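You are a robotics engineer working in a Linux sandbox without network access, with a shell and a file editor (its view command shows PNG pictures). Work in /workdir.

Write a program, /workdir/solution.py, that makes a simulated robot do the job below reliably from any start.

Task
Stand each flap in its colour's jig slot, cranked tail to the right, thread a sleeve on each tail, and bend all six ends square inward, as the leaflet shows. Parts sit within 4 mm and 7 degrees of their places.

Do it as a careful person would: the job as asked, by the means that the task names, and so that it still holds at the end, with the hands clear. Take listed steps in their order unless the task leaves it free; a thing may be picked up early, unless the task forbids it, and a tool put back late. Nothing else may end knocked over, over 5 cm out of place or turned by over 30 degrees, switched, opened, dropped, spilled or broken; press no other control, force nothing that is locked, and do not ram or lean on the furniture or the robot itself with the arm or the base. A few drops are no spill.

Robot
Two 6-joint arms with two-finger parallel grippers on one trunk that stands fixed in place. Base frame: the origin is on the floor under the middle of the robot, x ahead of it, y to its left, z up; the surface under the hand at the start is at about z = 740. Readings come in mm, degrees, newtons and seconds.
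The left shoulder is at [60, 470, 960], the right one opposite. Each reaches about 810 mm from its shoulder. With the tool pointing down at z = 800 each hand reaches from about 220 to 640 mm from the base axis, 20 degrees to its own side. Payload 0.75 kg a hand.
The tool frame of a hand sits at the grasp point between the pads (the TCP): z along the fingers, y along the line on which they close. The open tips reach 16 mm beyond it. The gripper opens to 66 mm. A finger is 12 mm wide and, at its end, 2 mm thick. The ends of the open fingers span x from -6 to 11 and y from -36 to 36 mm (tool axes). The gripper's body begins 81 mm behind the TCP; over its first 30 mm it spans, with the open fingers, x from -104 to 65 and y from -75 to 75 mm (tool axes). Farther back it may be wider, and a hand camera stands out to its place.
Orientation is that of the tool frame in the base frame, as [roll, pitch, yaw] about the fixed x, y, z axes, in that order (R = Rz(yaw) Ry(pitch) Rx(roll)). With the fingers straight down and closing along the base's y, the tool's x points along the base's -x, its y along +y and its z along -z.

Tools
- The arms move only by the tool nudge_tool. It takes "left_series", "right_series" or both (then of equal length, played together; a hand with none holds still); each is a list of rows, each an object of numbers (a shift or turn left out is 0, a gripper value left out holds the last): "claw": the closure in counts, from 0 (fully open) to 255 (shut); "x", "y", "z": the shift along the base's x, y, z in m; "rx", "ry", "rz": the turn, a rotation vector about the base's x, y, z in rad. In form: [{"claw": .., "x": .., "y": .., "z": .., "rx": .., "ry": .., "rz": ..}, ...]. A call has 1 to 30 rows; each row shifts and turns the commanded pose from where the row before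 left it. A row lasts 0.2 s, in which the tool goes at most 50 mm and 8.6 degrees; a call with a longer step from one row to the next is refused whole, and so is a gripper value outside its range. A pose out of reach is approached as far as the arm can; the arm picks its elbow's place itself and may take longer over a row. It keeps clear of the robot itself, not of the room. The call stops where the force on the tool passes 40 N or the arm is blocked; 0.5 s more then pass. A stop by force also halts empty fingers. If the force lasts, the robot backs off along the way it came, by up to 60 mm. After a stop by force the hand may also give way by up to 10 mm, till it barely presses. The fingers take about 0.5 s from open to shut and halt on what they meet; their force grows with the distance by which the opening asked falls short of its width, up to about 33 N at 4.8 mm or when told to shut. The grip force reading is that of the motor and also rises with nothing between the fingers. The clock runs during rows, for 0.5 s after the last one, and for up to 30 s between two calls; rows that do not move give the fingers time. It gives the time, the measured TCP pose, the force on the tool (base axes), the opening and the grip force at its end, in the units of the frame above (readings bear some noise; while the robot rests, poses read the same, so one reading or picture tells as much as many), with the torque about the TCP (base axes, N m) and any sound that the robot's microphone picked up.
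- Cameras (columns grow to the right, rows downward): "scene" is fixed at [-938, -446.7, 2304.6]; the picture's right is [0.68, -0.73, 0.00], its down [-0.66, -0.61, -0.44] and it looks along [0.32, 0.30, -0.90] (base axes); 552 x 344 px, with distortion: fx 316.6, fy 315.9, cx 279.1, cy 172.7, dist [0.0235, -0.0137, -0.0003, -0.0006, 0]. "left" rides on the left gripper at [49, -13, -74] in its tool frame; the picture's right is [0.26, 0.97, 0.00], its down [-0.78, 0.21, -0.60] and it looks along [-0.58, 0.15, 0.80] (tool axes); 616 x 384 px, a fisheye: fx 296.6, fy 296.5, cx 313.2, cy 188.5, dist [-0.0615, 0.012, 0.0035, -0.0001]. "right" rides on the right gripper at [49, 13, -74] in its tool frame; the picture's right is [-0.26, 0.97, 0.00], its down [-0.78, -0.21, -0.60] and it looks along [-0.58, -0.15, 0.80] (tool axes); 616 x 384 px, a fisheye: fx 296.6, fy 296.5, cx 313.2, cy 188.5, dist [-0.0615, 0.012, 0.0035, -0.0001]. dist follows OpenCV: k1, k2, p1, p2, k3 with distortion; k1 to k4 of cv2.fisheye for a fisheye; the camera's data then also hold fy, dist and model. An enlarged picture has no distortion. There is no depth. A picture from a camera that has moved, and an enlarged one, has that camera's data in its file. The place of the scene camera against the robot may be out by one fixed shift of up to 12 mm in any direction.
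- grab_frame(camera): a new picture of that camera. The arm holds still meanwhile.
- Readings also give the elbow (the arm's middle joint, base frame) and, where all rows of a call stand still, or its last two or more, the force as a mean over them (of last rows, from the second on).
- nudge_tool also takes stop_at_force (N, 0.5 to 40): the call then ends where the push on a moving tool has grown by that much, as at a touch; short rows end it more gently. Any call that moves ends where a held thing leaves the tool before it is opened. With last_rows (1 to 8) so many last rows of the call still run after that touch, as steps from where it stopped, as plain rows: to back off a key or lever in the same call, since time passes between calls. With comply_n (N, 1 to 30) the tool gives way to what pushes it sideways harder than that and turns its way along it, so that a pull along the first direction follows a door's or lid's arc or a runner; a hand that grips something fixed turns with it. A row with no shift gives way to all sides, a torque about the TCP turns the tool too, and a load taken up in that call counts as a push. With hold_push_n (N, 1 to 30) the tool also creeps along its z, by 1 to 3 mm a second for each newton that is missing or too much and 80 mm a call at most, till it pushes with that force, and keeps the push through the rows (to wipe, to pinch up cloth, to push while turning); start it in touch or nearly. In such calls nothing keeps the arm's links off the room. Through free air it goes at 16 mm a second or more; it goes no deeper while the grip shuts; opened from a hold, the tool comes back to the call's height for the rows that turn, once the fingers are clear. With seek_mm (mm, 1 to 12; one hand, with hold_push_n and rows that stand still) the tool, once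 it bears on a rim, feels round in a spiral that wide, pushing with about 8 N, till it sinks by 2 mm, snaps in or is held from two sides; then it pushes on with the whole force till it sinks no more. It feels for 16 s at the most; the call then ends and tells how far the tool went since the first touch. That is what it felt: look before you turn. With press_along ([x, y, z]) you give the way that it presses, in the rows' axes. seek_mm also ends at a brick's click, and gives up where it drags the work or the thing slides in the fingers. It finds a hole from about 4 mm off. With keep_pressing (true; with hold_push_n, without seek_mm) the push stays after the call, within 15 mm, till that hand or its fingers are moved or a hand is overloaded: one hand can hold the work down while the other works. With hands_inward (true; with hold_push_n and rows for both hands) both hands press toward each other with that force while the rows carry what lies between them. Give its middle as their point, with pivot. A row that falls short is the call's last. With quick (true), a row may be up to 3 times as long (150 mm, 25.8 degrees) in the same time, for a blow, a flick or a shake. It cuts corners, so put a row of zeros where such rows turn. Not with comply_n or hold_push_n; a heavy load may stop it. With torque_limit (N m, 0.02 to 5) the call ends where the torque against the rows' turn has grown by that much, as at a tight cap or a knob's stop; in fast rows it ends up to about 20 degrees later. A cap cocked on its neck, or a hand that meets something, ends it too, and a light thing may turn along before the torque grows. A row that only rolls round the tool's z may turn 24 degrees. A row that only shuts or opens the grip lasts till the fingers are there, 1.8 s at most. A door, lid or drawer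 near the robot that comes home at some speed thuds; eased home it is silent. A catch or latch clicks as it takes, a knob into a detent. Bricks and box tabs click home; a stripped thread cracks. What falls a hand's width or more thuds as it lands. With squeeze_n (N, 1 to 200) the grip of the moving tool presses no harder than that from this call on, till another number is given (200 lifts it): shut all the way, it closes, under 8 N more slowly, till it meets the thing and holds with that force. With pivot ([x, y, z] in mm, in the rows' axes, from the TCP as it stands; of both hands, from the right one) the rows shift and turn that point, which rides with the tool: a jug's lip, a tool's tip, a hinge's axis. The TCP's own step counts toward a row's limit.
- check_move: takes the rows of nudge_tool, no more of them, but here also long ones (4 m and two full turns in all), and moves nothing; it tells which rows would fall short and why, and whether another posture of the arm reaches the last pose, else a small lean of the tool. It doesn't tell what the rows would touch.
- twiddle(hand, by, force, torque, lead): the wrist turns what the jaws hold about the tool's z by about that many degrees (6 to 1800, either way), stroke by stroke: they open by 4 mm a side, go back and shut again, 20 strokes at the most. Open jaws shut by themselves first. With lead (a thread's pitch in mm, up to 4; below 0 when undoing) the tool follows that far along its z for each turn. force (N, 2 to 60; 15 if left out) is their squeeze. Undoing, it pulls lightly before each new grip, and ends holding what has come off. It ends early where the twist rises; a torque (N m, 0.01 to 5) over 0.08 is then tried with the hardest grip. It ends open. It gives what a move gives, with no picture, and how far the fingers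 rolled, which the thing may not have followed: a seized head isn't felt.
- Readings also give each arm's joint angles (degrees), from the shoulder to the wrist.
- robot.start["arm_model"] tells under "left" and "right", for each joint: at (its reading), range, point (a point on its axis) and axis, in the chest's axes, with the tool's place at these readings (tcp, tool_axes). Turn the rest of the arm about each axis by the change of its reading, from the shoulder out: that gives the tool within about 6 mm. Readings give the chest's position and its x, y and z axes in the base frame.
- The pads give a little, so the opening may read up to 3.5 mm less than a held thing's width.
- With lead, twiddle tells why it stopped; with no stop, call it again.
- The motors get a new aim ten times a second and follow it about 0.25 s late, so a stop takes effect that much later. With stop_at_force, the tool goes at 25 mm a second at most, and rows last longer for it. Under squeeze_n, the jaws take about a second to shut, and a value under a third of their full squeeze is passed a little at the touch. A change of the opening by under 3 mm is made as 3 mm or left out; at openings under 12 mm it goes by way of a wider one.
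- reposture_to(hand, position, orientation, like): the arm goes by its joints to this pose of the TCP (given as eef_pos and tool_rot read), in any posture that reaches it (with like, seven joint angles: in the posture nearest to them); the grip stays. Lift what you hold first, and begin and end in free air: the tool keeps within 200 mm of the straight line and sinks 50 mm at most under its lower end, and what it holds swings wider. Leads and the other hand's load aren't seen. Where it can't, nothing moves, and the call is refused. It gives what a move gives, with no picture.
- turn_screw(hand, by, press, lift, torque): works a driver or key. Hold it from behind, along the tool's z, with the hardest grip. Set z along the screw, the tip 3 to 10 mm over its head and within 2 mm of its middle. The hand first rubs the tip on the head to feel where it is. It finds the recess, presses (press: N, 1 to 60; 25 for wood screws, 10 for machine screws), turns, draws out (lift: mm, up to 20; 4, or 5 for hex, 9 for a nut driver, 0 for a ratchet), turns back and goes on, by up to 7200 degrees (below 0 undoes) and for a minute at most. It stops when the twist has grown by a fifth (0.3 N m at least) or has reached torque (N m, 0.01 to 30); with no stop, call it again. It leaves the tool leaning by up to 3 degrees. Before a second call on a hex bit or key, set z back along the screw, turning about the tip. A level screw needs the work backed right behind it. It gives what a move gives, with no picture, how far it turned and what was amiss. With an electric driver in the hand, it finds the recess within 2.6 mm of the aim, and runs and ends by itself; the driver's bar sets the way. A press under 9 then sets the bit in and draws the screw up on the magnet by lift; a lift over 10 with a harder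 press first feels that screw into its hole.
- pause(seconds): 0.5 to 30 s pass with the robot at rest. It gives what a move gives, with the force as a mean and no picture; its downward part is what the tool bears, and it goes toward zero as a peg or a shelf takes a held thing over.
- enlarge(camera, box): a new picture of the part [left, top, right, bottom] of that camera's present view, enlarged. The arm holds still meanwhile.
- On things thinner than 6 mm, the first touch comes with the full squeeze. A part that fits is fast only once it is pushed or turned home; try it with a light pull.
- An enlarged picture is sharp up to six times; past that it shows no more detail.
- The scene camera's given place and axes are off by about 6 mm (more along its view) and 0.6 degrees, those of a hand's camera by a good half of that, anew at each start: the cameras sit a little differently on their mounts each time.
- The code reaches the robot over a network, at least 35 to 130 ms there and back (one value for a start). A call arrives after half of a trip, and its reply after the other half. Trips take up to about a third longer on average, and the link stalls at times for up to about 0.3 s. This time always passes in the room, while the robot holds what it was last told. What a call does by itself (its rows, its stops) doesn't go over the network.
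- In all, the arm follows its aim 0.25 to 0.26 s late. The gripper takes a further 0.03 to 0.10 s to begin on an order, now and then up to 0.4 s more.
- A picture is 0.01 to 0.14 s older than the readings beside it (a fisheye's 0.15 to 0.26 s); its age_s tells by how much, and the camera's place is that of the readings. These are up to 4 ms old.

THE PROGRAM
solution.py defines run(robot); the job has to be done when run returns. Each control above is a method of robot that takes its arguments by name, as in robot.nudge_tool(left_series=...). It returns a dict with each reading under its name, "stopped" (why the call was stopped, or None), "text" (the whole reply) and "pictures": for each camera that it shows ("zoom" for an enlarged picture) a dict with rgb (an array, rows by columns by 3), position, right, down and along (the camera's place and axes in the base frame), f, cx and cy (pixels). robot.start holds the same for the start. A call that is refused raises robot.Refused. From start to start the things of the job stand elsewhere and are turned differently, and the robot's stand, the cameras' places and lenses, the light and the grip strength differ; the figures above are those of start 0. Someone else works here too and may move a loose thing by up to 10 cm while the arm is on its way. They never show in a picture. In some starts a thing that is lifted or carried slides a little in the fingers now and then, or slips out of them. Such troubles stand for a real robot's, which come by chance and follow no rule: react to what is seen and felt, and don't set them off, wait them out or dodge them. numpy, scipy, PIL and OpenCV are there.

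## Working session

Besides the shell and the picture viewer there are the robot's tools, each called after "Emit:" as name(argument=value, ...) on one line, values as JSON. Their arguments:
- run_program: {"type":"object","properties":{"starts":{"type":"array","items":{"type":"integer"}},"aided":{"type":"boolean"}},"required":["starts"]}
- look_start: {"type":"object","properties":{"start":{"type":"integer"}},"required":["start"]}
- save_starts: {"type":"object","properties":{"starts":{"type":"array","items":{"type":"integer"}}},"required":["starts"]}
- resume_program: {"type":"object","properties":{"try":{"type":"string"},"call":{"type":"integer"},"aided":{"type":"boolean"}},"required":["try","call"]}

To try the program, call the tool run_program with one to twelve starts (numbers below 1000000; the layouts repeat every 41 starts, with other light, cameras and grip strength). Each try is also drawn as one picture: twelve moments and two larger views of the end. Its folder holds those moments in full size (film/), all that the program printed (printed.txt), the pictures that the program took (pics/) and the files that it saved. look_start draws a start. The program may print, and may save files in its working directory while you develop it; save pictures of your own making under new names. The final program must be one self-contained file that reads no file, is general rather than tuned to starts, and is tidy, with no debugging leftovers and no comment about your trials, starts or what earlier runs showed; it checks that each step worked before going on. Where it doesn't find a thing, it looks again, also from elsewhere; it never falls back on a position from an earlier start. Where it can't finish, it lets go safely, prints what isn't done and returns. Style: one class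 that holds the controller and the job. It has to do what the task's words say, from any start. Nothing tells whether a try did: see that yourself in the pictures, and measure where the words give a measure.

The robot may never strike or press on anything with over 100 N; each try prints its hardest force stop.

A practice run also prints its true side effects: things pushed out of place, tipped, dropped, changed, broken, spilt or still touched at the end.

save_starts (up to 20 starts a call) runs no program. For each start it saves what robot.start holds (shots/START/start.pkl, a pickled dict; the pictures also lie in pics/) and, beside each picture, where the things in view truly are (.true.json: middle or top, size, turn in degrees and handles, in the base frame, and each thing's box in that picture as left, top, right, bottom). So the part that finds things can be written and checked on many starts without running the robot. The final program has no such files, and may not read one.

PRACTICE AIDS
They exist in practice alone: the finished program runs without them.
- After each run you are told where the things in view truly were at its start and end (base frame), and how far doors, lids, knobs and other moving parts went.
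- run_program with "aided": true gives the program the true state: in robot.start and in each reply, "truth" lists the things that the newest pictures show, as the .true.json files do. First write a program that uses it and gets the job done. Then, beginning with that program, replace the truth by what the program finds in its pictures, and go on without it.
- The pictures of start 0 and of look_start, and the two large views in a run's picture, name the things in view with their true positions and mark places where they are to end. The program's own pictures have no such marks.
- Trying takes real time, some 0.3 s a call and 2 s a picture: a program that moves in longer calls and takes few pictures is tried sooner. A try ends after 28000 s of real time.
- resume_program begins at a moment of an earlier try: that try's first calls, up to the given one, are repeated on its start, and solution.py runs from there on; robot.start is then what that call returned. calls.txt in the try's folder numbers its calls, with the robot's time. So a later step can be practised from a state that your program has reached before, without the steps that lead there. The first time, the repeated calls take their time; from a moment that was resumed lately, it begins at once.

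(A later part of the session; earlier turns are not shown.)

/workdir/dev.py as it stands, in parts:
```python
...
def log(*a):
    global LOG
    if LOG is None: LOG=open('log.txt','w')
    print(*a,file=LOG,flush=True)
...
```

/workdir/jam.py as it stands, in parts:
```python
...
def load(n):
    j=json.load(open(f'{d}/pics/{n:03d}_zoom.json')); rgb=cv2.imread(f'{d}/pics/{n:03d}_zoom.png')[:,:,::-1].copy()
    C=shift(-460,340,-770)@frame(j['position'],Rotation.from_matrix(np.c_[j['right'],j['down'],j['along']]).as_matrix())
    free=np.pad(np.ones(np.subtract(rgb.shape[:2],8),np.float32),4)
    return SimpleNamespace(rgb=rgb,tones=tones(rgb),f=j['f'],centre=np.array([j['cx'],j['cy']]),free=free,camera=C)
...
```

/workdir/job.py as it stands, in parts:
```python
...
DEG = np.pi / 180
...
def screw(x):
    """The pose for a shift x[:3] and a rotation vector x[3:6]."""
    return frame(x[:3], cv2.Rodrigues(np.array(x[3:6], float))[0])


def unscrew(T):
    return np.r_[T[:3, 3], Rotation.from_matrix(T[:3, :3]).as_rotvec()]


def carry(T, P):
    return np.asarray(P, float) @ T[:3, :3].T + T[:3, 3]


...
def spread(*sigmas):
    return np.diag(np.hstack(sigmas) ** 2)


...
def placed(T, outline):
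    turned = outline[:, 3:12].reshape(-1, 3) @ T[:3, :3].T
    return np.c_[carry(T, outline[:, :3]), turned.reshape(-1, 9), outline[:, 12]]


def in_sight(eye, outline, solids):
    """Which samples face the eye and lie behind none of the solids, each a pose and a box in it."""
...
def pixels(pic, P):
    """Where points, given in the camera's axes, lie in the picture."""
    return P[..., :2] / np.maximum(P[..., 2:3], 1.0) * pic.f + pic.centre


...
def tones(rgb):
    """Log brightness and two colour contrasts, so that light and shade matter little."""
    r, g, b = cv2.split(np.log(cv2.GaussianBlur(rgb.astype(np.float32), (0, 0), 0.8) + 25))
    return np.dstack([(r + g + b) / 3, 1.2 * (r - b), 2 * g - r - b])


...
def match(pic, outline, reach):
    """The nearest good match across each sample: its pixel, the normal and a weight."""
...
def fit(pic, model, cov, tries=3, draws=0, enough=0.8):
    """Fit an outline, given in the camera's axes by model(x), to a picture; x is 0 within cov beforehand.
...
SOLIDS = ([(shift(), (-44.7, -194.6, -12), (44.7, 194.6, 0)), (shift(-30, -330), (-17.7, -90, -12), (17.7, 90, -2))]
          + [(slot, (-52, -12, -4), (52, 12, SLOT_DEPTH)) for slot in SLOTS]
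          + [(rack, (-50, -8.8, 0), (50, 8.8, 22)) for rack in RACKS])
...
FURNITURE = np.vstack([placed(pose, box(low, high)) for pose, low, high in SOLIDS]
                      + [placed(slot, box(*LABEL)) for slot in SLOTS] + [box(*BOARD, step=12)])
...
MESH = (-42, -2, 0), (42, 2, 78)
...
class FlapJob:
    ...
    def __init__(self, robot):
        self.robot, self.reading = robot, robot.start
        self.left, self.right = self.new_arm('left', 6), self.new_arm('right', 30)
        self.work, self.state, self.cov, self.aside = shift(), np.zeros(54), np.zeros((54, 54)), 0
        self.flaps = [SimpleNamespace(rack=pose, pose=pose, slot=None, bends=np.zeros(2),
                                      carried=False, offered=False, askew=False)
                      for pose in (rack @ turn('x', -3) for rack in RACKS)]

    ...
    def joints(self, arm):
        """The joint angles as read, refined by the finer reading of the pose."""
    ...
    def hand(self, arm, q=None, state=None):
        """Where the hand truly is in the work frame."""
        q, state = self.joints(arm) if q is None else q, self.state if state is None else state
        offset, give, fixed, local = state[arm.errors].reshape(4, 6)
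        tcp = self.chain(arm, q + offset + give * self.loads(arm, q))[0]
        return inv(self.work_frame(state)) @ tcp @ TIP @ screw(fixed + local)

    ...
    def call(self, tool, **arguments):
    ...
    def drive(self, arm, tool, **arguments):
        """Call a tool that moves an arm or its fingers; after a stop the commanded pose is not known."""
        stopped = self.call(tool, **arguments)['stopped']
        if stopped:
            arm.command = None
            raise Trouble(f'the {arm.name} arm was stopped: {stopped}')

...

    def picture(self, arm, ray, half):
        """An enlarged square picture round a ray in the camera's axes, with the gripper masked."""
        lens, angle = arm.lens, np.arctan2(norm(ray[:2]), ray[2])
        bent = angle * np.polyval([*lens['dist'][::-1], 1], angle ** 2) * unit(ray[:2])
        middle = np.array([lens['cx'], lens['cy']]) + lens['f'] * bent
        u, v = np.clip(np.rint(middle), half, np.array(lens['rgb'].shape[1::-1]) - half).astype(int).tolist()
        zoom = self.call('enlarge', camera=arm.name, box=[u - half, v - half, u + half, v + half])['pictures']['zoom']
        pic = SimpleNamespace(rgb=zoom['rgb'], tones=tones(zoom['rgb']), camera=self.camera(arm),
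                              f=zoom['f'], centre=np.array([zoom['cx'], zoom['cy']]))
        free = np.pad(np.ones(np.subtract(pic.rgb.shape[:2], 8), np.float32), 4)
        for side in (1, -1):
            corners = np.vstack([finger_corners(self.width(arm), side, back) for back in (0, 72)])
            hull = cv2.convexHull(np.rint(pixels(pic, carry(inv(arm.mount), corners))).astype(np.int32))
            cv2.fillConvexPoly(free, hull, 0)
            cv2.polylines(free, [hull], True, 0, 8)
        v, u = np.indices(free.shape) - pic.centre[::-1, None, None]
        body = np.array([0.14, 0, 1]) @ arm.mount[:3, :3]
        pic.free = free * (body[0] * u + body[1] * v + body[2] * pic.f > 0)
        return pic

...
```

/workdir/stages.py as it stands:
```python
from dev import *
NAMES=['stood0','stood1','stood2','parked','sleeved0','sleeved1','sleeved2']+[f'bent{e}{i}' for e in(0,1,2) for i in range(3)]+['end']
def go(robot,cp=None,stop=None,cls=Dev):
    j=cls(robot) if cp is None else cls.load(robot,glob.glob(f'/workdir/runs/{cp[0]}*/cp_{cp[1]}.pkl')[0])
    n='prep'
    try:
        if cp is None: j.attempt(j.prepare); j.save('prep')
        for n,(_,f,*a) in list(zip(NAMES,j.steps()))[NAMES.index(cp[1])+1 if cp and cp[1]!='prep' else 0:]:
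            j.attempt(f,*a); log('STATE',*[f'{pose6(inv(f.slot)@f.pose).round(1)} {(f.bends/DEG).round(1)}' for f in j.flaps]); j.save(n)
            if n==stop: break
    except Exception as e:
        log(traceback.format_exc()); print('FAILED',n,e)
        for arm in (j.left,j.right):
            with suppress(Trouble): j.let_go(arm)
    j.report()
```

```bash
cd /workdir && python - <<'EOF'
import json,glob,numpy as np,cv2,pickle,os
from scipy.spatial.transform import Rotation as R
np.set_printoptions(precision=2,suppress=True,linewidth=200)
d='runs/043_start968127'
fs=sorted(glob.glob(d+'/pics/*_zoom.json')); print(len(fs))
prev=None
for i,f in enumerate(fs):
    j=json.load(open(f)); im=cv2.imread(f[:-5]+'.png')[:,:,::-1]
    k=[n for n in range(max(0,i-2),i+40) if os.path.exists(f'{d}/p/{n:03d}.pkl') and (lambda p:p['rgb'].shape==im.shape and (p['rgb']==im).all())(pickle.load(open(f'{d}/p/{n:03d}.pkl','rb')))] if 24<i<40 else ''
    M=R.from_matrix(np.c_[j['right'],j['down'],j['along']]); p=np.array(j['position'])
    if prev is not None and 24<i<40: print(os.path.basename(f),k,p,p-prev[0],(prev[1].inv()*M).as_rotvec(degrees=True),j['age_s'])
    prev=p,M
EOF
```

```text
116
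077_zoom.json [25] [ 382.5 -122.8 1028.3] [  1.4  50.8 -45.8] [ 0.21  0.5  -0.24] 0.2
084_zoom.json [26] [ 544.7 -122.4  938.2] [162.2   0.4 -90.1] [ 7.7  -1.89 -1.9 ] 0.212
088_zoom.json [27] [ 338.8  253.4 1024.7] [-205.9  375.8   86.5] [ -12.23 -117.98    8.64] 0.207
089_zoom.json [28] [ 338.7  253.3 1024.7] [-0.1 -0.1  0. ] [-0.01 -0.   -0.1 ] 0.209
090_zoom.json [29] [ 544.8 -122.3  938.1] [ 206.1 -375.6  -86.6] [ 12.09 118.    -8.58] 0.201
091_zoom.json [30] [ 544.8 -122.3  938.1] [0. 0. 0.] [0. 0. 0.] 0.214
094_zoom.json [31] [ 543.4 -125.9  908.8] [ -1.4  -3.6 -29.3] [-0.27  0.15 -0.43] 0.203
095_zoom.json [32] [ 543.4 -125.9  908.8] [0. 0. 0.] [-0. -0.  0.] 0.206
103_zoom.json [33] [ 543.8 -125.8  890.9] [  0.4   0.1 -17.9] [1.28 0.09 1.23] 0.229
104_zoom.json [34] [ 543.8 -125.8  890.8] [ 0.   0.  -0.1] [-0.02 -0.   -0.  ] 0.205
105_zoom.json [35] [ 338.8  253.5 1025. ] [-205.   379.3  134.2] [ -13.56 -118.07    9.07] 0.211
107_zoom.json [36] [ 338.9  253.6 1025. ] [0.1 0.1 0. ] [-0.01  0.    0.  ] 0.201
110_zoom.json [37] [ 543.5 -124.7  908.3] [ 204.6 -378.3 -116.7] [ 11.96 117.82  -9.11] 0.216
111_zoom.json [38] [ 543.4 -124.7  907.9] [-0.1  0.  -0.4] [-0.03 -0.01  0.01] 0.209
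114_zoom.json [39] [ 543.8 -125.9  891.7] [  0.4  -1.2 -16.2] [1.57 0.1  0.75] 0.228
```

```bash
cd /workdir && ls -d runs/03[5-7]_* runs/043_* | while read d; do echo -n "$d:$(ls $d/p 2>/dev/null | wc -l) "; done; echo; nproc; cat > chk2.py <<'EOF'
import sys,pickle,glob,re,numpy as np
from types import SimpleNamespace
from multiprocessing import Pool
from job import *
cv2.setNumThreads(1)
np.set_printoptions(precision=2,suppress=True,linewidth=200)
def one(d):
    out=[]; log=open(d+'/log.txt').read().split('\n')
    ori={}
    last=''
    for l in log:
        if l.startswith('move'): last=l
        m=re.match(r'  fit p(\d+) fit_furniture<orient',l)
        if m: ori[int(m[1])]=last
    for n,mv in ori.items():
        try: a=pickle.load(open(f'{d}/p/{n:03d}.pkl','rb')); p=pickle.load(open(f'{d}/p/{n+1:03d}.pkl','rb'))
        except FileNotFoundError: continue
        if p['arm']!=a['arm'] or p['call']!=a['call']+1 or n+1 in ori: continue
        pic=SimpleNamespace(rgb=p['rgb'],tones=tones(p['rgb']),f=p['f'],centre=p['centre'],free=p['free'].astype(np.float32))
        cam=p['hand']@p['mount']
        O=FURNITURE[in_sight(cam[:3,3],FURNITURE,SOLIDS+[(f[0],*MESH) for f in p['flaps']])]
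        model=lambda x: placed(inv(cam@screw(x)),O)
        r=fit(pic,model,spread([.3]*3,[.4*DEG]*3))
        if r.count<100 or r.share<.55: continue
        P=model(np.zeros(6))[:,:3]; Q=model(r.x)[:,:3]; uv=pixels(pic,P); k=(P[:,2]>15)&(np.abs(uv/len(pic.rgb)-.5).max(1)<.5)
        sh=np.median(norm(pixels(pic,Q[k])-uv[k],axis=1)/pic.f*P[k,2])
        out.append((sh,d[5:],n,p['arm'],mv.split()[4],p['q'][4]/DEG,r.x[3:]/DEG,r.share,r.count))
    return out
if __name__=='__main__':
    ds=[d for a in sys.argv[1:] for d in sorted(glob.glob(f'runs/{a}_*'))]
    R=sum(Pool().map(one,ds),[]); pickle.dump(R,open('chk2.pkl','wb'))
    for key in sorted({(r[3],r[4]) for r in R}):
        s=np.array([r[0] for r in R if (r[3],r[4])==key]); print(key,len(s),np.percentile(s,[50,90,99,100]))
    for r in sorted(R,key=lambda r:-r[0])[:25]: print('%.1f'%r[0],*r[1:5],'q5 %.0f'%r[5],r[6],'%.2f'%r[7],r[8])
EOF
python chk2.py 036 037 043
```

```text
runs/035_start62:73 runs/036_start287:160 runs/036_start288:165 runs/036_start289:162 runs/036_start290:162 runs/036_start291:166 runs/036_start292:168 runs/036_start293:168 runs/036_start298:174 runs/036_start302:167 runs/036_start305:160 runs/036_start321:161 runs/036_start322:160 runs/037_start10015:160 runs/037_start1034:160 runs/037_start11063:160 runs/037_start2053:161 runs/037_start291:169 runs/037_start3069:160 runs/037_start4117:160 runs/037_start5020:160 runs/037_start6049:160 runs/037_start7012:160 runs/037_start8030:160 runs/037_start9055:162 runs/043_start489240:76 runs/043_start724985:76 runs/043_start776839:76 runs/043_start968127:116 
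2
('left', 'face_slot') 85 [0.57 2.81 5.43 6.21]
('left', 'pick_flap') 168 [0.11 0.85 2.84 3.39]
('left', 'tour') 28 [0.11 1.35 5.98 7.61]
('right', 'bend_end') 4 [0.29 0.4  0.44 0.44]
('right', 'dip') 106 [0.13 0.43 1.32 1.47]
('right', 'face_slot') 85 [0.06 0.16 0.37 0.56]
('right', 'find_sleeve') 72 [0.23 1.43 2.46 2.64]
('right', 'insert_flap') 92 [0.28 1.12 2.97 3.79]
('right', 'label_colours') 28 [0.06 0.29 0.87 0.94]
('right', 'pick_sleeve') 14 [0.7  3.51 4.9  4.95]
('right', 'thread_sleeve') 72 [0.58 1.94 2.99 3.41]
7.6 036_start298 15 left tour q5 36 [ 0.34 -0.72 -0.16] 0.85 690
6.2 043_start968127 27 left face_slot q5 20 [-0.19 -0.31 -0.68] 0.82 396
5.3 037_start11063 65 left face_slot q5 42 [0.4  0.16 0.07] 0.77 293
5.3 036_start293 27 left face_slot q5 17 [-0.38 -0.3  -0.31] 0.81 401
5.0 036_start298 131 right pick_sleeve q5 62 [ 0.74 -0.92 -0.39] 0.57 101
4.5 037_start1034 119 right pick_sleeve q5 63 [ 0.63 -0.84 -0.34] 0.62 104
4.4 036_start288 65 left face_slot q5 46 [-0.56 -0.09 -0.12] 0.91 137
4.0 037_start6049 65 left face_slot q5 48 [-0.29 -0.32 -0.2 ] 0.85 149
3.8 036_start305 69 right insert_flap q5 73 [ 0.1  -0.41 -0.36] 0.87 493
3.5 036_start291 52 left face_slot q5 43 [ 0.49  0.16 -0.37] 0.84 372
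3.5 036_start305 65 left face_slot q5 48 [-0.28 -0.22 -0.15] 0.88 167
3.4 036_start298 84 right thread_sleeve q5 56 [-0.43  0.   -0.22] 0.79 113
3.4 043_start724985 40 left pick_flap q5 58 [ 0.56 -0.29 -0.24] 0.72 332
3.3 036_start288 46 left face_slot q5 28 [-0.39  0.03  0.34] 0.84 323
3.0 037_start8030 38 left pick_flap q5 31 [-0.42 -0.05  0.21] 0.83 581
2.9 036_start292 50 right insert_flap q5 59 [-0.41 -0.14 -0.22] 0.86 423
2.8 036_start302 89 right thread_sleeve q5 60 [-0.35 -0.01 -0.27] 0.80 143
2.8 036_start298 27 left face_slot q5 17 [0.24 0.03 0.15] 0.79 490
2.8 037_start9055 65 left face_slot q5 35 [-0.35  0.04 -0.04] 0.90 126
2.8 043_start776839 38 left pick_flap q5 42 [0.23 0.3  0.16] 0.81 562
2.7 036_start290 57 left pick_flap q5 37 [-0.36 -0.18  0.05] 0.91 436
2.6 036_start298 76 right find_sleeve q5 66 [0.36 0.12 0.07] 0.82 308
2.6 036_start293 84 right thread_sleeve q5 59 [-0.31  0.21  0.04] 0.81 131
2.5 037_start9055 31 right insert_flap q5 63 [-0.31 -0.33 -0.25] 0.83 317
2.5 043_start724985 57 left pick_flap q5 38 [-0.25 -0.27 -0.04] 0.88 450
```

```bash
cd /workdir && cat > solution.py <<'EOF'
import sys; sys.path.insert(0,'/workdir')
from stages import *
class J(Dev):
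    moved={}
    def drive(s,arm,tool,**a):
        s.moved[arm.name]=True; super().drive(arm,tool,**a)
    def picture(s,arm,ray,half):
        if s.moved.pop(arm.name,False):
            T=[s.hand(arm)@arm.mount]
            for _ in range(3):
                s.call('pause',seconds=0.5); T.append(s.hand(arm)@arm.mount)
            d=[norm(carry(a,(0,0,250))-carry(b,(0,0,250))) for a,b in zip(T,T[1:])]
            r=[norm(unscrew(inv(a)@b)[3:])/DEG for a,b in zip(T,T[1:])]
            log('SETTLE',arm.name,*np.round(d,2),*np.round(r,2))
        return super().picture(arm,ray,half)
def run(robot): go(robot,stop='sleeved2',cls=J)
EOF
```

```text
(no output)
```

Emit:
run_program(starts=[968127,298])

```text
start 968127: the program ran to its end; ended at 602 s after 495 calls; force stops 0; side effects: none; picture: runs/044_start968127/film.png
truly, at the start (base frame, mm): green leaf flap middle [535.0, 188.0, 820.0], turned 0.0 degrees; white leaf flap middle [535.0, 123.0, 820.0], turned 0.0 degrees; black leaf flap middle [535.0, 253.0, 820.0], turned 0.0 degrees; green flap tail end middle [580.0, 191.0, 898.0], turned to 0.0 degrees (shut -110.0, open 110.0); black flap tail end middle [580.0, 256.0, 898.0], turned to 0.0 degrees (shut -110.0, open 110.0); white flap tail end middle [580.0, 126.0, 898.0], turned to -0.0 degrees (shut -110.0, open 110.0); flap work board middle [530.0, -140.0, 760.0], turned -90.0 degrees; flap jig middle [560.0, -140.0, 781.0], turned -90.0 degrees
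truly, at the end (base frame, mm): green leaf flap middle [558.0, -15.0, 836.0], turned -90.0 degrees; barrel sleeve middle [557.0, -60.0, 872.0], turned -126.0 degrees; white leaf flap middle [561.0, -145.0, 836.0], turned -90.0 degrees; barrel sleeve middle [561.0, -190.0, 872.0], turned -134.0 degrees; black leaf flap middle [562.0, -275.0, 836.0], turned -90.0 degrees; barrel sleeve middle [564.0, -320.0, 872.0], turned -146.0 degrees; black flap tail end middle [566.0, -320.0, 914.0], turned to 0.0 degrees (shut -110.0, open 110.0); black flap leg end middle [566.0, -230.0, 896.0], turned to -0.0 degrees (shut -110.0, open 110.0); white flap tail end middle [562.0, -190.0, 914.0], turned to 0.0 degrees (shut -110.0, open 110.0); white flap leg end middle [562.0, -100.0, 896.0], turned to -0.0 degrees (shut -110.0, open 110.0); green flap tail end middle [556.0, -60.0, 914.0], turned to 0.0 degrees (shut -110.0, open 110.0); flap jig middle [560.0, -140.0, 781.0], turned -90.0 degrees; flap work board middle [530.0, -140.0, 760.0], turned -90.0 degrees; flap batch leaflet middle [814.0, -158.0, 873.0], turned -92.0 degrees; green flap leg end middle [556.0, 30.0, 896.0], turned to -0.0 degrees (shut -110.0, open 110.0)
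truly, parts that move: green flap tail end turns from -110 (shut) to 110 (open) degrees: 0 at the start, 0 to 0 on the way, 0 at the end; black flap tail end turns from -110 (shut) to 110 (open) degrees: 0 at the start, 0 to 0 on the way, 0 at the end; white flap tail end turns from -110 (shut) to 110 (open) degrees: -0 at the start, -0 to -0 on the way, 0 at the end; white flap leg end turns from -110 (shut) to 110 (open) degrees: 0 at the start, 0 to 0 on the way, -0 at the end; black flap leg end turns from -110 (shut) to 110 (open) degrees: -0 at the start, -0 to -0 on the way, -0 at the end; green flap leg end turns from -110 (shut) to 110 (open) degrees: -0 at the start, -0 to -0 on the way, -0 at the end

start 298: the program ran to its end; ended at 608 s after 503 calls; force stops 0; side effects: none; picture: runs/044_start298/film.png
truly, at the start (base frame, mm): green leaf flap middle [485.0, 188.0, 820.0], turned 0.0 degrees; barrel sleeve middle [480.0, -410.0, 775.0], turned -90.0 degrees; white leaf flap middle [485.0, 123.0, 820.0], turned 0.0 degrees; barrel sleeve middle [480.0, -470.0, 775.0], turned -90.0 degrees; black leaf flap middle [485.0, 253.0, 820.0], turned 0.0 degrees; barrel sleeve middle [480.0, -530.0, 775.0], turned -90.0 degrees; black flap leg end middle [440.0, 255.0, 880.0], turned to -0.0 degrees (shut -110.0, open 110.0); black flap tail end middle [530.0, 256.0, 898.0], turned to 0.0 degrees (shut -110.0, open 110.0); green flap leg end middle [440.0, 190.0, 880.0], turned to -0.0 degrees (shut -110.0, open 110.0); white flap leg end middle [440.0, 125.0, 880.0], turned to 0.0 degrees (shut -110.0, open 110.0); flap jig middle [510.0, -140.0, 781.0], turned -90.0 degrees; flap work board middle [480.0, -140.0, 760.0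], turned -90.0 degrees
truly, at the end (base frame, mm): green leaf flap middle [508.0, -15.0, 836.0], turned -90.0 degrees; barrel sleeve middle [506.0, -60.0, 872.0], turned -133.0 degrees; white leaf flap middle [512.0, -144.0, 836.0], turned -90.0 degrees; barrel sleeve middle [514.0, -189.0, 872.0], turned -131.0 degrees; black leaf flap middle [512.0, -276.0, 836.0], turned -90.0 degrees; barrel sleeve middle [514.0, -320.0, 872.0], turned -137.0 degrees; black flap tail end middle [515.0, -321.0, 914.0], turned to 0.0 degrees (shut -110.0, open 110.0); black flap leg end middle [515.0, -231.0, 896.0], turned to -0.0 degrees (shut -110.0, open 110.0); white flap tail end middle [516.0, -189.0, 914.0], turned to 0.0 degrees (shut -110.0, open 110.0); white flap leg end middle [516.0, -99.0, 896.0], turned to -0.0 degrees (shut -110.0, open 110.0); green flap tail end middle [504.0, -60.0, 914.0], turned to 0.0 degrees (shut -110.0, open 110.0); flap jig middle [510.0, -140.0, 781.0], turned -90.0 degrees; flap work board middle [480.0, -140.0, 760.0], turned -90.0 degrees; green flap leg end middle [505.0, 30.0, 896.0], turned to -0.0 degrees (shut -110.0, open 110.0); flap batch leaflet middle [833.0, -125.0, 873.0], turned -72.0 degrees
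truly, parts that move: black flap leg end turns from -110 (shut) to 110 (open) degrees: -0 at the start, -0 to -0 on the way, -0 at the end; black flap tail end turns from -110 (shut) to 110 (open) degrees: 0 at the start, 0 to 0 on the way, 0 at the end; green flap leg end turns from -110 (shut) to 110 (open) degrees: -0 at the start, -0 to -0 on the way, -0 at the end; white flap leg end turns from -110 (shut) to 110 (open) degrees: 0 at the start, 0 to 0 on the way, -0 at the end; green flap tail end turns from -110 (shut) to 110 (open) degrees: 0 at the start, 0 to 0 on the way, 0 at the end; white flap tail end turns from -110 (shut) to 110 (open) degrees: -0 at the start, -0 to -0 on the way, 0 at the end
```

```bash
cd /workdir && python - <<'EOF'
import glob,numpy as np
np.set_printoptions(precision=2,suppress=True)
for d in sorted(glob.glob('runs/044_*')):
    A=np.array([[float(x) for x in l.split()[2:]] for l in open(d+'/log.txt') if l.startswith('SETTLE')])
    print(d,len(A)); print(np.percentile(A,[50,75,90,100],axis=0))
EOF
python chk2.py 044 | head -18
```

```text
runs/044_start298 66
[[0.16 0.16 0.16 0.01 0.01 0.01]
 [0.29 0.2  0.29 0.07 0.04 0.06]
 [0.49 0.29 0.38 0.12 0.07 0.08]
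 [1.48 0.64 0.52 0.3  0.11 0.09]]
runs/044_start968127 66
[[0.16 0.16 0.16 0.01 0.01 0.01]
 [0.28 0.24 0.23 0.07 0.04 0.02]
 [0.55 0.32 0.29 0.12 0.08 0.07]
 [4.28 1.22 0.51 0.73 0.22 0.1 ]]
('left', 'face_slot') 6 [0.11 0.14 0.16 0.16]
('left', 'pick_flap') 12 [0.08 0.1  0.1  0.1 ]
('left', 'tour') 2 [0.11 0.12 0.12 0.12]
('right', 'dip') 8 [0.05 0.23 0.43 0.45]
('right', 'face_slot') 6 [0.06 0.08 0.08 0.08]
('right', 'find_sleeve') 6 [0.18 0.38 0.55 0.57]
('right', 'insert_flap') 6 [0.06 0.08 0.08 0.08]
('right', 'label_colours') 2 [0.02 0.02 0.02 0.02]
('right', 'pick_sleeve') 1 [0.08 0.08 0.08 0.08]
('right', 'thread_sleeve') 8 [0.23 0.33 0.44 0.45]
0.6 044_start298 116 right find_sleeve q5 66 [ 0.02 -0.07 -0.02] 0.79 303
0.5 044_start298 113 right thread_sleeve q5 48 [-0.01 -0.01 -0.14] 0.75 130
0.4 044_start298 110 right dip q5 47 [-0.06  0.15 -0.11] 0.57 101
0.3 044_start298 104 right thread_sleeve q5 57 [-0.03  0.01  0.02] 0.82 145
0.3 044_start968127 84 right thread_sleeve q5 65 [-0.05  0.09 -0.15] 0.80 102
0.3 044_start298 84 right thread_sleeve q5 61 [-0.02  0.08 -0.16] 0.80 126
0.2 044_start968127 113 right thread_sleeve q5 48 [ 0.03 -0.05  0.01] 0.85 109
0.2 044_start968127 116 right find_sleeve q5 66 [ 0.04 -0.04  0.11] 0.85 316
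```

```bash
cd /workdir && python - <<'EOF'
s=open('job.py').read()
def rep(a,b):
    global s
    assert s.count(a)==1,a
    s=s.replace(a,b)
rep("""        self.robot, self.reading = robot, robot.start
""","""        self.robot, self.reading, self.moving = robot, robot.start, None
""")
rep("""        stopped = self.call(tool, **arguments)['stopped']
""","""        self.moving, stopped = arm, self.call(tool, **arguments)['stopped']
""")
rep("""    def picture(self, arm, ray, half):
        \"\"\"An enlarged square picture round a ray in the camera's axes, with the gripper masked.\"\"\"
""","""    def come_to_rest(self):
        \"\"\"Wait till the arm that moved last is still, as a picture is older than the readings beside it.\"\"\"
        arm, self.moving = self.moving, None
        for _ in range(4 if arm else 0):
            q = self.joints(arm)
            self.call('pause', seconds=0.5)
            if np.abs(self.joints(arm) - q).max() < 0.25 * DEG:
                return

    def picture(self, arm, ray, half):
        \"\"\"An enlarged square picture round a ray in the camera's axes, with the gripper masked.\"\"\"
        self.come_to_rest()
""")
open('job.py','w').write(s)
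EOF
diff job.py old/job_i_final042.py; sed -n 80,100p dev.py; cat sumlog.py; cat > solution.py <<'EOF'
import sys; sys.path.insert(0,'/workdir')
from stages import go
def run(robot): go(robot)
EOF
```

```text
518c518
<         self.robot, self.reading, self.moving = robot, robot.start, None
---
>         self.robot, self.reading = robot, robot.start
620c620
<         self.moving, stopped = arm, self.call(tool, **arguments)['stopped']
---
>         stopped = self.call(tool, **arguments)['stopped']
764,772d763
<     def come_to_rest(self):
<         """Wait till the arm that moved last is still, as a picture is older than the readings beside it."""
<         arm, self.moving = self.moving, None
<         for _ in range(4 if arm else 0):
<             q = self.joints(arm)
<             self.call('pause', seconds=0.5)
<             if np.abs(self.joints(arm) - q).max() < 0.25 * DEG:
<                 return
< 
775d765
<         self.come_to_rest()
    @classmethod
    def load(c,robot,f):
        s=c.__new__(c); s.__dict__.update(pickle.load(open(f,'rb'))); s.robot=robot; s.aside=0
        for f in s.flaps: f.carried=getattr(f,'carried',False)
        return s
# weakest accepted fits and retries per run
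import sys,glob,re,collections
for d in sorted(glob.glob(f'runs/{sys.argv[1]}_*')):
    L=open(d+'/log.txt').read().splitlines()
    best=collections.defaultdict(dict)
    for l in L:
        m=re.match(r'  fit p(\d+) (\S+)<(\S+) share ([\d.]+) n (\d+)',l)
        if m:
            k=m[2] if m[2]!='fit_sleeve' else m[3]
            best[k][m[1]]=max(best[k].get(m[1],0),float(m[4]))
    s=' '.join(f'{k[:9]}:{min(v.values()):.2f}({sum(x<.6 for x in v.values())})' for k,v in best.items() if k!='sleeve_near')
    print(d[5:],'dips',sum(l.startswith('DIP') for l in L),'pinches',sum(l.startswith('grip') and ' right 12 ' in l for l in L),'trouble',sum(l.startswith('TROUBLE') for l in L),'none',sum('FLAP' in l and l.endswith('None') for l in L),s)
```

Emit:
run_program(starts=[968127,298,27340,724985,776839,402113,48817,293])

```text
start 968127: the program ran to its end; ended at 710 s after 508 calls; force stops 0; side effects: none; picture: runs/045_start968127/film.png
truly, at the start (base frame, mm): green leaf flap middle [535.0, 188.0, 820.0], turned 0.0 degrees; white leaf flap middle [535.0, 123.0, 820.0], turned 0.0 degrees; black leaf flap middle [535.0, 253.0, 820.0], turned 0.0 degrees; green flap tail end middle [580.0, 191.0, 898.0], turned to 0.0 degrees (shut -110.0, open 110.0); black flap tail end middle [580.0, 256.0, 898.0], turned to 0.0 degrees (shut -110.0, open 110.0); white flap tail end middle [580.0, 126.0, 898.0], turned to -0.0 degrees (shut -110.0, open 110.0); flap work board middle [530.0, -140.0, 760.0], turned -90.0 degrees; flap jig middle [560.0, -140.0, 781.0], turned -90.0 degrees
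truly, at the end (base frame, mm): green leaf flap middle [561.0, -14.0, 836.0], turned -90.0 degrees; barrel sleeve middle [562.0, -59.0, 872.0], turned -132.0 degrees; white leaf flap middle [558.0, -144.0, 836.0], turned -90.0 degrees; black leaf flap middle [558.0, -274.0, 836.0], turned -90.0 degrees; barrel sleeve middle [556.0, -319.0, 872.0], turned -134.0 degrees; white flap tail end middle [555.0, -173.0, 898.0], turned to 88.4 degrees (shut -110.0, open 110.0); green flap tail end middle [563.0, -43.0, 899.0], turned to 87.6 degrees (shut -110.0, open 110.0); flap jig middle [560.0, -140.0, 781.0], turned -90.0 degrees; flap work board middle [530.0, -140.0, 760.0], turned -90.0 degrees; green flap leg end middle [562.0, 15.0, 880.0], turned to 91.3 degrees (shut -110.0, open 110.0)
truly, parts that move: green flap tail end turns from -110 (shut) to 110 (open) degrees: 0 at the start, 0 to 87.6 on the way, 87.6 at the end; black flap tail end turns from -110 (shut) to 110 (open) degrees: 0 at the start, 0 to 90.4 on the way, 90.4 at the end; white flap tail end turns from -110 (shut) to 110 (open) degrees: -0 at the start, -0 to 88.4 on the way, 88.4 at the end; white flap leg end turns from -110 (shut) to 110 (open) degrees: 0 at the start, 0 to 89.9 on the way, 89.9 at the end; black flap leg end turns from -110 (shut) to 110 (open) degrees: -0 at the start, -0 to 90.5 on the way, 90.5 at the end; green flap leg end turns from -110 (shut) to 110 (open) degrees: -0 at the start, -0 to 91.3 on the way, 91.3 at the end

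start 298: the program ran to its end; ended at 692 s after 497 calls; force stops 0; side effects: none; picture: runs/045_start298/film.png
truly, at the start (base frame, mm): green leaf flap middle [485.0, 188.0, 820.0], turned 0.0 degrees; barrel sleeve middle [480.0, -410.0, 775.0], turned -90.0 degrees; white leaf flap middle [485.0, 123.0, 820.0], turned 0.0 degrees; barrel sleeve middle [480.0, -470.0, 775.0], turned -90.0 degrees; black leaf flap middle [485.0, 253.0, 820.0], turned 0.0 degrees; barrel sleeve middle [480.0, -530.0, 775.0], turned -90.0 degrees; black flap leg end middle [440.0, 255.0, 880.0], turned to -0.0 degrees (shut -110.0, open 110.0); black flap tail end middle [530.0, 256.0, 898.0], turned to 0.0 degrees (shut -110.0, open 110.0); green flap leg end middle [440.0, 190.0, 880.0], turned to -0.0 degrees (shut -110.0, open 110.0); white flap leg end middle [440.0, 125.0, 880.0], turned to 0.0 degrees (shut -110.0, open 110.0); flap jig middle [510.0, -140.0, 781.0], turned -90.0 degrees; flap work board middle [480.0, -140.0, 760.0], turned -90.0 degrees
truly, at the end (base frame, mm): green leaf flap middle [512.0, -14.0, 836.0], turned -90.0 degrees; barrel sleeve middle [514.0, -59.0, 872.0], turned -127.0 degrees; white leaf flap middle [512.0, -144.0, 836.0], turned -90.0 degrees; black leaf flap middle [512.0, -274.0, 836.0], turned -90.0 degrees; barrel sleeve middle [514.0, -319.0, 872.0], turned -136.0 degrees; black flap tail end middle [516.0, -303.0, 897.0], turned to 91.3 degrees (shut -110.0, open 110.0); white flap leg end middle [515.0, -115.0, 880.0], turned to 89.8 degrees (shut -110.0, open 110.0); green flap tail end middle [516.0, -43.0, 898.0], turned to 89.0 degrees (shut -110.0, open 110.0); flap jig middle [510.0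, -140.0, 781.0], turned -90.0 degrees; flap work board middle [480.0, -140.0, 760.0], turned -90.0 degrees; green flap leg end middle [515.0, 15.0, 880.0], turned to 88.9 degrees (shut -110.0, open 110.0)
truly, parts that move: black flap leg end turns from -110 (shut) to 110 (open) degrees: -0 at the start, -0 to 89.9 on the way, 89.9 at the end; black flap tail end turns from -110 (shut) to 110 (open) degrees: 0 at the start, 0 to 91.3 on the way, 91.3 at the end; green flap leg end turns from -110 (shut) to 110 (open) degrees: -0 at the start, -0 to 88.9 on the way, 88.9 at the end; white flap leg end turns from -110 (shut) to 110 (open) degrees: 0 at the start, 0 to 89.8 on the way, 89.8 at the end; green flap tail end turns from -110 (shut) to 110 (open) degrees: 0 at the start, 0 to 89 on the way, 89 at the end; white flap tail end turns from -110 (shut) to 110 (open) degrees: -0 at the start, -0 to 90.5 on the way, 90.5 at the end

start 27340: the program ran to its end; ended at 714 s after 510 calls; force stops 1, the hardest at 40 N; side effects: none; picture: runs/045_start27340/film.png
truly, at the start (base frame, mm): green leaf flap middle [435.0, -12.0, 820.0], turned 0.0 degrees; barrel sleeve middle [430.0, -610.0, 775.0], turned -90.0 degrees; white leaf flap middle [435.0, -77.0, 820.0], turned 0.0 degrees; barrel sleeve middle [430.0, -670.0, 775.0], turned -90.0 degrees; black leaf flap middle [435.0, 53.0, 820.0], turned 0.0 degrees; barrel sleeve middle [430.0, -730.0, 775.0], turned -90.0 degrees; white flap leg end middle [390.0, -75.0, 880.0], turned to 0.0 degrees (shut -110.0, open 110.0); black flap leg end middle [390.0, 55.0, 880.0], turned to -0.0 degrees (shut -110.0, open 110.0); green flap leg end middle [390.0, -10.0, 880.0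], turned to -0.0 degrees (shut -110.0, open 110.0); flap jig middle [460.0, -340.0, 781.0], turned -90.0 degrees; flap work board middle [430.0, -340.0, 760.0], turned -90.0 degrees
truly, at the end (base frame, mm): green leaf flap middle [459.0, -214.0, 836.0], turned -90.0 degrees; barrel sleeve middle [459.0, -259.0, 872.0], turned -91.0 degrees; white leaf flap middle [459.0, -345.0, 836.0], turned -90.0 degrees; barrel sleeve middle [458.0, -390.0, 872.0], turned -122.0 degrees; black leaf flap middle [462.0, -474.0, 836.0], turned -90.0 degrees; white flap tail end middle [457.0, -374.0, 898.0], turned to 90.7 degrees (shut -110.0, open 110.0); white flap leg end middle [458.0, -316.0, 879.0], turned to 92.3 degrees (shut -110.0, open 110.0); green flap tail end middle [459.0, -243.0, 898.0], turned to 89.6 degrees (shut -110.0, open 110.0); green flap leg end middle [459.0, -185.0, 879.0], turned to 92.0 degrees (shut -110.0, open 110.0); flap jig middle [460.0, -340.0, 781.0], turned -90.0 degrees; flap work board middle [430.0, -340.0, 760.0], turned -90.0 degrees
truly, parts that move: white flap leg end turns from -110 (shut) to 110 (open) degrees: 0 at the start, 0 to 92.3 on the way, 92.3 at the end; black flap leg end turns from -110 (shut) to 110 (open) degrees: -0 at the start, -0 to 91.6 on the way, 91.6 at the end; green flap leg end turns from -110 (shut) to 110 (open) degrees: -0 at the start, -0 to 92 on the way, 92 at the end; white flap tail end turns from -110 (shut) to 110 (open) degrees: -0 at the start, -0 to 90.7 on the way, 90.7 at the end; green flap tail end turns from -110 (shut) to 110 (open) degrees: 0 at the start, 0 to 89.6 on the way, 89.6 at the end; black flap tail end turns from -110 (shut) to 110 (open) degrees: 0 at the start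, 0 to 91.9 on the way, 91.9 at the end
TROUBLE c252 p83 thread_sleeve>fetch_sleeve>pick_sleeve>grip>grip>drive: the right arm was stopped: stopped in row 1 (right hand): the force on the tool passed its limit at 40 N (the readings are from

start 724985: the program ran to its end; ended at 749 s after 494 calls; force stops 0; side effects: none; picture: runs/045_start724985/film.png
truly, at the start (base frame, mm): green leaf flap middle [435.0, 88.0, 820.0], turned 0.0 degrees; barrel sleeve middle [430.0, -510.0, 775.0], turned -90.0 degrees; white leaf flap middle [435.0, 23.0, 820.0], turned 0.0 degrees; barrel sleeve middle [430.0, -570.0, 775.0], turned -90.0 degrees; black leaf flap middle [435.0, 153.0, 820.0], turned 0.0 degrees; barrel sleeve middle [430.0, -630.0, 775.0], turned -90.0 degrees; black flap leg end middle [390.0, 156.0, 880.0], turned to -0.0 degrees (shut -110.0, open 110.0); black flap tail end middle [480.0, 156.0, 898.0], turned to 0.0 degrees (shut -110.0, open 110.0); green flap leg end middle [390.0, 91.0, 880.0], turned to -0.0 degrees (shut -110.0, open 110.0); white flap leg end middle [390.0, 26.0, 880.0], turned to 0.0 degrees (shut -110.0, open 110.0); flap jig middle [460.0, -240.0, 781.0], turned -90.0 degrees; flap work board middle [430.0, -240.0, 760.0], turned -90.0 degrees; flap batch leaflet middle [721.0, -186.0, 873.0], turned -91.0 degrees
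truly, at the end (base frame, mm): green leaf flap middle [463.0, -115.0, 836.0], turned -90.0 degrees; barrel sleeve middle [465.0, -160.0, 872.0], turned -117.0 degrees; white leaf flap middle [458.0, -245.0, 836.0], turned -90.0 degrees; barrel sleeve middle [457.0, -289.0, 872.0], turned -128.0 degrees; black leaf flap middle [458.0, -374.0, 836.0], turned -90.0 degrees; barrel sleeve middle [456.0, -419.0, 872.0], turned -134.0 degrees; black flap tail end middle [455.0, -403.0, 898.0], turned to 90.1 degrees (shut -110.0, open 110.0); black flap leg end middle [455.0, -345.0, 879.0], turned to 91.5 degrees (shut -110.0, open 110.0); white flap leg end middle [457.0, -216.0, 880.0], turned to 89.6 degrees (shut -110.0, open 110.0); green flap tail end middle [466.0, -144.0, 899.0], turned to 87.2 degrees (shut -110.0, open 110.0); flap jig middle [460.0, -240.0, 781.0], turned -90.0 degrees; green flap leg end middle [465.0, -86.0, 880.0], turned to 89.1 degrees (shut -110.0, open 110.0); flap work board middle [430.0, -240.0, 760.0], turned -90.0 degrees
truly, parts that move: black flap leg end turns from -110 (shut) to 110 (open) degrees: -0 at the start, -0 to 91.5 on the way, 91.5 at the end; black flap tail end turns from -110 (shut) to 110 (open) degrees: 0 at the start, 0 to 90.1 on the way, 90.1 at the end; green flap leg end turns from -110 (shut) to 110 (open) degrees: -0 at the start, -0 to 89.1 on the way, 89.1 at the end; white flap leg end turns from -110 (shut) to 110 (open) degrees: 0 at the start, 0 to 89.6 on the way, 89.6 at the end; green flap tail end turns from -110 (shut) to 110 (open) degrees: 0 at the start, 0 to 87.2 on the way, 87.2 at the end; white flap tail end turns from -110 (shut) to 110 (open) degrees: -0 at the start, -0 to 88.6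 on the way, 88.6 at the end

start 776839: the program ran to its end; ended at 709 s after 501 calls; force stops 0; side effects: none; picture: runs/045_start776839/film.png
truly, at the start (base frame, mm): green leaf flap middle [435.0, 88.0, 820.0], turned 0.0 degrees; white leaf flap middle [435.0, 23.0, 820.0], turned 0.0 degrees; black leaf flap middle [435.0, 153.0, 820.0], turned 0.0 degrees; barrel sleeve middle [430.0, -630.0, 775.0], turned -90.0 degrees; black flap leg end middle [390.0, 155.0, 880.0], turned to -0.0 degrees (shut -110.0, open 110.0); green flap leg end middle [390.0, 90.0, 880.0], turned to -0.0 degrees (shut -110.0, open 110.0); black flap tail end middle [480.0, 156.0, 898.0], turned to 0.0 degrees (shut -110.0, open 110.0); green flap tail end middle [480.0, 91.0, 898.0], turned to 0.0 degrees (shut -110.0, open 110.0); flap jig middle [460.0, -240.0, 781.0], turned -90.0 degrees; flap work board middle [430.0, -240.0, 760.0], turned -90.0 degrees
truly, at the end (base frame, mm): green leaf flap middle [458.0, -114.0, 836.0], turned -90.0 degrees; barrel sleeve middle [456.0, -159.0, 872.0], turned -115.0 degrees; white leaf flap middle [458.0, -245.0, 836.0], turned -90.0 degrees; barrel sleeve middle [456.0, -290.0, 872.0], turned -123.0 degrees; black leaf flap middle [458.0, -374.0, 836.0], turned -90.0 degrees; barrel sleeve middle [456.0, -419.0, 872.0], turned -132.0 degrees; black flap tail end middle [454.0, -403.0, 898.0], turned to 90.9 degrees (shut -110.0, open 110.0); black flap leg end middle [455.0, -345.0, 880.0], turned to 90.3 degrees (shut -110.0, open 110.0); white flap leg end middle [456.0, -216.0, 880.0], turned to 89.5 degrees (shut -110.0, open 110.0); green flap tail end middle [454.0, -143.0, 899.0],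 turned to 87.0 degrees (shut -110.0, open 110.0); green flap leg end middle [455.0, -85.0, 880.0], turned to 88.6 degrees (shut -110.0, open 110.0); flap jig middle [460.0, -240.0, 781.0], turned -90.0 degrees; flap work board middle [430.0, -240.0, 760.0], turned -90.0 degrees
truly, parts that move: black flap leg end turns from -110 (shut) to 110 (open) degrees: -0 at the start, -0 to 90.3 on the way, 90.3 at the end; green flap leg end turns from -110 (shut) to 110 (open) degrees: -0 at the start, -0 to 88.6 on the way, 88.6 at the end; black flap tail end turns from -110 (shut) to 110 (open) degrees: 0 at the start, 0 to 90.9 on the way, 90.9 at the end; green flap tail end turns from -110 (shut) to 110 (open) degrees: 0 at the start, 0 to 87 on the way, 87 at the end; white flap leg end turns from -110 (shut) to 110 (open) degrees: 0 at the start, 0 to 89.5 on the way, 89.5 at the end; white flap tail end turns from -110 (shut) to 110 (open) degrees: -0 at the start, -0 to 88.6 on the way, 88.6 at the end

start 402113: the program ran to its end; ended at 718 s after 495 calls; force stops 0; side effects: none; picture: runs/045_start402113/film.png
truly, at the start (base frame, mm): green leaf flap middle [435.0, 88.0, 820.0], turned 0.0 degrees; barrel sleeve middle [430.0, -510.0, 775.0], turned -90.0 degrees; white leaf flap middle [435.0, 23.0, 820.0], turned 0.0 degrees; barrel sleeve middle [430.0, -570.0, 775.0], turned -90.0 degrees; black leaf flap middle [435.0, 153.0, 820.0], turned 0.0 degrees; barrel sleeve middle [430.0, -630.0, 775.0], turned -90.0 degrees; white flap leg end middle [390.0, 26.0, 880.0], turned to 0.0 degrees (shut -110.0, open 110.0); black flap leg end middle [390.0, 156.0, 880.0], turned to -0.0 degrees (shut -110.0, open 110.0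); green flap leg end middle [390.0, 91.0, 880.0], turned to -0.0 degrees (shut -110.0, open 110.0); white flap tail end middle [480.0, 26.0, 898.0], turned to -0.0 degrees (shut -110.0, open 110.0); flap jig middle [460.0, -240.0, 781.0], turned -90.0 degrees; flap work board middle [430.0, -240.0, 760.0], turned -90.0 degrees
truly, at the end (base frame, mm): green leaf flap middle [459.0, -115.0, 836.0], turned -90.0 degrees; barrel sleeve middle [458.0, -160.0, 872.0], turned -117.0 degrees; white leaf flap middle [459.0, -245.0, 836.0], turned -90.0 degrees; barrel sleeve middle [459.0, -290.0, 872.0], turned -130.0 degrees; black leaf flap middle [462.0, -374.0, 836.0], turned -90.0 degrees; barrel sleeve middle [464.0, -419.0, 872.0], turned -133.0 degrees; black flap tail end middle [465.0, -403.0, 897.0], turned to 91.7 degrees (shut -110.0, open 110.0); black flap leg end middle [464.0, -345.0, 880.0], turned to 90.8 degrees (shut -110.0, open 110.0); white flap leg end middle [459.0, -216.0, 880.0], turned to 91.2 degrees (shut -110.0, open 110.0); green flap tail end middle [458.0, -144.0, 898.0], turned to 90.4 degrees (shut -110.0, open 110.0); flap jig middle [460.0, -240.0, 781.0], turned -90.0 degrees; green flap leg end middle [458.0, -86.0, 880.0], turned to 90.3 degrees (shut -110.0, open 110.0); flap work board middle [430.0, -240.0, 760.0], turned -90.0 degrees
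truly, parts that move: white flap leg end turns from -110 (shut) to 110 (open) degrees: 0 at the start, 0 to 91.2 on the way, 91.2 at the end; black flap leg end turns from -110 (shut) to 110 (open) degrees: -0 at the start, -0 to 90.8 on the way, 90.8 at the end; green flap leg end turns from -110 (shut) to 110 (open) degrees: -0 at the start, -0 to 90.3 on the way, 90.3 at the end; white flap tail end turns from -110 (shut) to 110 (open) degrees: -0 at the start, -0 to 90.7 on the way, 90.7 at the end; black flap tail end turns from -110 (shut) to 110 (open) degrees: 0 at the start, 0 to 91.7 on the way, 91.7 at the end; green flap tail end turns from -110 (shut) to 110 (open) degrees: 0 at the start, 0 to 90.4 on the way, 90.4 at the end

start 48817: the program ran to its end; ended at 745 s after 499 calls; force stops 0; side effects: none; picture: runs/045_start48817/film.png
truly, at the start (base frame, mm): green leaf flap middle [435.0, 88.0, 820.0], turned 0.0 degrees; barrel sleeve middle [430.0, -510.0, 775.0], turned -90.0 degrees; white leaf flap middle [435.0, 23.0, 820.0], turned 0.0 degrees; black leaf flap middle [435.0, 153.0, 820.0], turned 0.0 degrees; barrel sleeve middle [430.0, -630.0, 775.0], turned -90.0 degrees; black flap leg end middle [390.0, 155.0, 880.0], turned to -0.0 degrees (shut -110.0, open 110.0); flap jig middle [460.0, -240.0, 781.0], turned -90.0 degrees; flap work board middle [430.0, -240.0, 760.0], turned -90.0 degrees
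truly, at the end (base frame, mm): green leaf flap middle [459.0, -115.0, 836.0], turned -90.0 degrees; barrel sleeve middle [459.0, -160.0, 872.0], turned -121.0 degrees; white leaf flap middle [463.0, -244.0, 836.0], turned -90.0 degrees; barrel sleeve middle [465.0, -289.0, 872.0], turned -126.0 degrees; black leaf flap middle [459.0, -375.0, 836.0], turned -90.0 degrees; barrel sleeve middle [459.0, -419.0, 872.0], turned -132.0 degrees; white flap tail end middle [466.0, -273.0, 897.0], turned to 91.2 degrees (shut -110.0, open 110.0); black flap tail end middle [459.0, -404.0, 898.0], turned to 91.5 degrees (shut -110.0, open 110.0); black flap leg end middle [459.0, -346.0, 879.0], turned to 92.1 degrees (shut -110.0, open 110.0); green flap tail end middle [458.0, -144.0, 898.0], turned to 90.2 degrees (shut -110.0, open 110.0); green flap leg end middle [458.0, -86.0, 880.0], turned to 88.9 degrees (shut -110.0, open 110.0); flap jig middle [460.0, -240.0, 781.0], turned -90.0 degrees; flap work board middle [430.0, -240.0, 760.0], turned -90.0 degrees
truly, parts that move: black flap leg end turns from -110 (shut) to 110 (open) degrees: -0 at the start, -0 to 92.1 on the way, 92.1 at the end; black flap tail end turns from -110 (shut) to 110 (open) degrees: 0 at the start, 0 to 91.5 on the way, 91.5 at the end; green flap leg end turns from -110 (shut) to 110 (open) degrees: -0 at the start, -0 to 88.9 on the way, 88.9 at the end; green flap tail end turns from -110 (shut) to 110 (open) degrees: 0 at the start, 0 to 90.2 on the way, 90.2 at the end; white flap leg end turns from -110 (shut) to 110 (open) degrees: 0 at the start, 0 to 90.6 on the way, 90.6 at the end; white flap tail end turns from -110 (shut) to 110 (open) degrees: -0 at the start, -0 to 91.2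 on the way, 91.2 at the end

start 293: the program ran to its end; ended at 716 s after 514 calls; force stops 0; side effects: none; picture: runs/045_start293/film.png
truly, at the start (base frame, mm): green leaf flap middle [485.0, 138.0, 820.0], turned 0.0 degrees; barrel sleeve middle [480.0, -460.0, 775.0], turned -90.0 degrees; white leaf flap middle [485.0, 73.0, 820.0], turned 0.0 degrees; barrel sleeve middle [480.0, -520.0, 775.0], turned -90.0 degrees; black leaf flap middle [485.0, 203.0, 820.0], turned 0.0 degrees; barrel sleeve middle [480.0, -580.0, 775.0], turned -90.0 degrees; green flap leg end middle [440.0, 140.0, 880.0], turned to -0.0 degrees (shut -110.0, open 110.0); black flap leg end middle [440.0, 205.0, 880.0], turned to -0.0 degrees (shut -110.0, open 110.0); flap jig middle [510.0, -190.0, 781.0], turned -90.0 degrees; flap work board middle [480.0, -190.0, 760.0], turned -90.0 degrees
truly, at the end (base frame, mm): green leaf flap middle [508.0, -64.0, 836.0], turned -90.0 degrees; barrel sleeve middle [506.0, -109.0, 872.0], turned -122.0 degrees; white leaf flap middle [508.0, -195.0, 836.0], turned -90.0 degrees; black leaf flap middle [509.0, -324.0, 836.0], turned -90.0 degrees; barrel sleeve middle [508.0, -369.0, 872.0], turned -129.0 degrees; white flap leg end middle [507.0, -166.0, 880.0], turned to 90.4 degrees (shut -110.0, open 110.0); green flap tail end middle [505.0, -93.0, 898.0], turned to 87.8 degrees (shut -110.0, open 110.0); flap jig middle [510.0, -190.0, 781.0], turned -90.0 degrees; flap work board middle [480.0, -190.0, 760.0], turned -90.0 degrees; green flap leg end middle [506.0, -35.0, 880.0], turned to 90.9 degrees (shut -110.0, open 110.0)
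truly, parts that move: green flap leg end turns from -110 (shut) to 110 (open) degrees: -0 at the start, -0 to 90.9 on the way, 90.9 at the end; black flap leg end turns from -110 (shut) to 110 (open) degrees: -0 at the start, -0 to 91.5 on the way, 91.5 at the end; white flap leg end turns from -110 (shut) to 110 (open) degrees: 0 at the start, 0 to 90.4 on the way, 90.4 at the end; black flap tail end turns from -110 (shut) to 110 (open) degrees: 0 at the start, 0 to 90.3 on the way, 90.3 at the end; green flap tail end turns from -110 (shut) to 110 (open) degrees: 0 at the start, 0 to 87.8 on the way, 87.8 at the end; white flap tail end turns from -110 (shut) to 110 (open) degrees: -0 at the start, -0 to 89.6 on the way, 89.6 at the end
```

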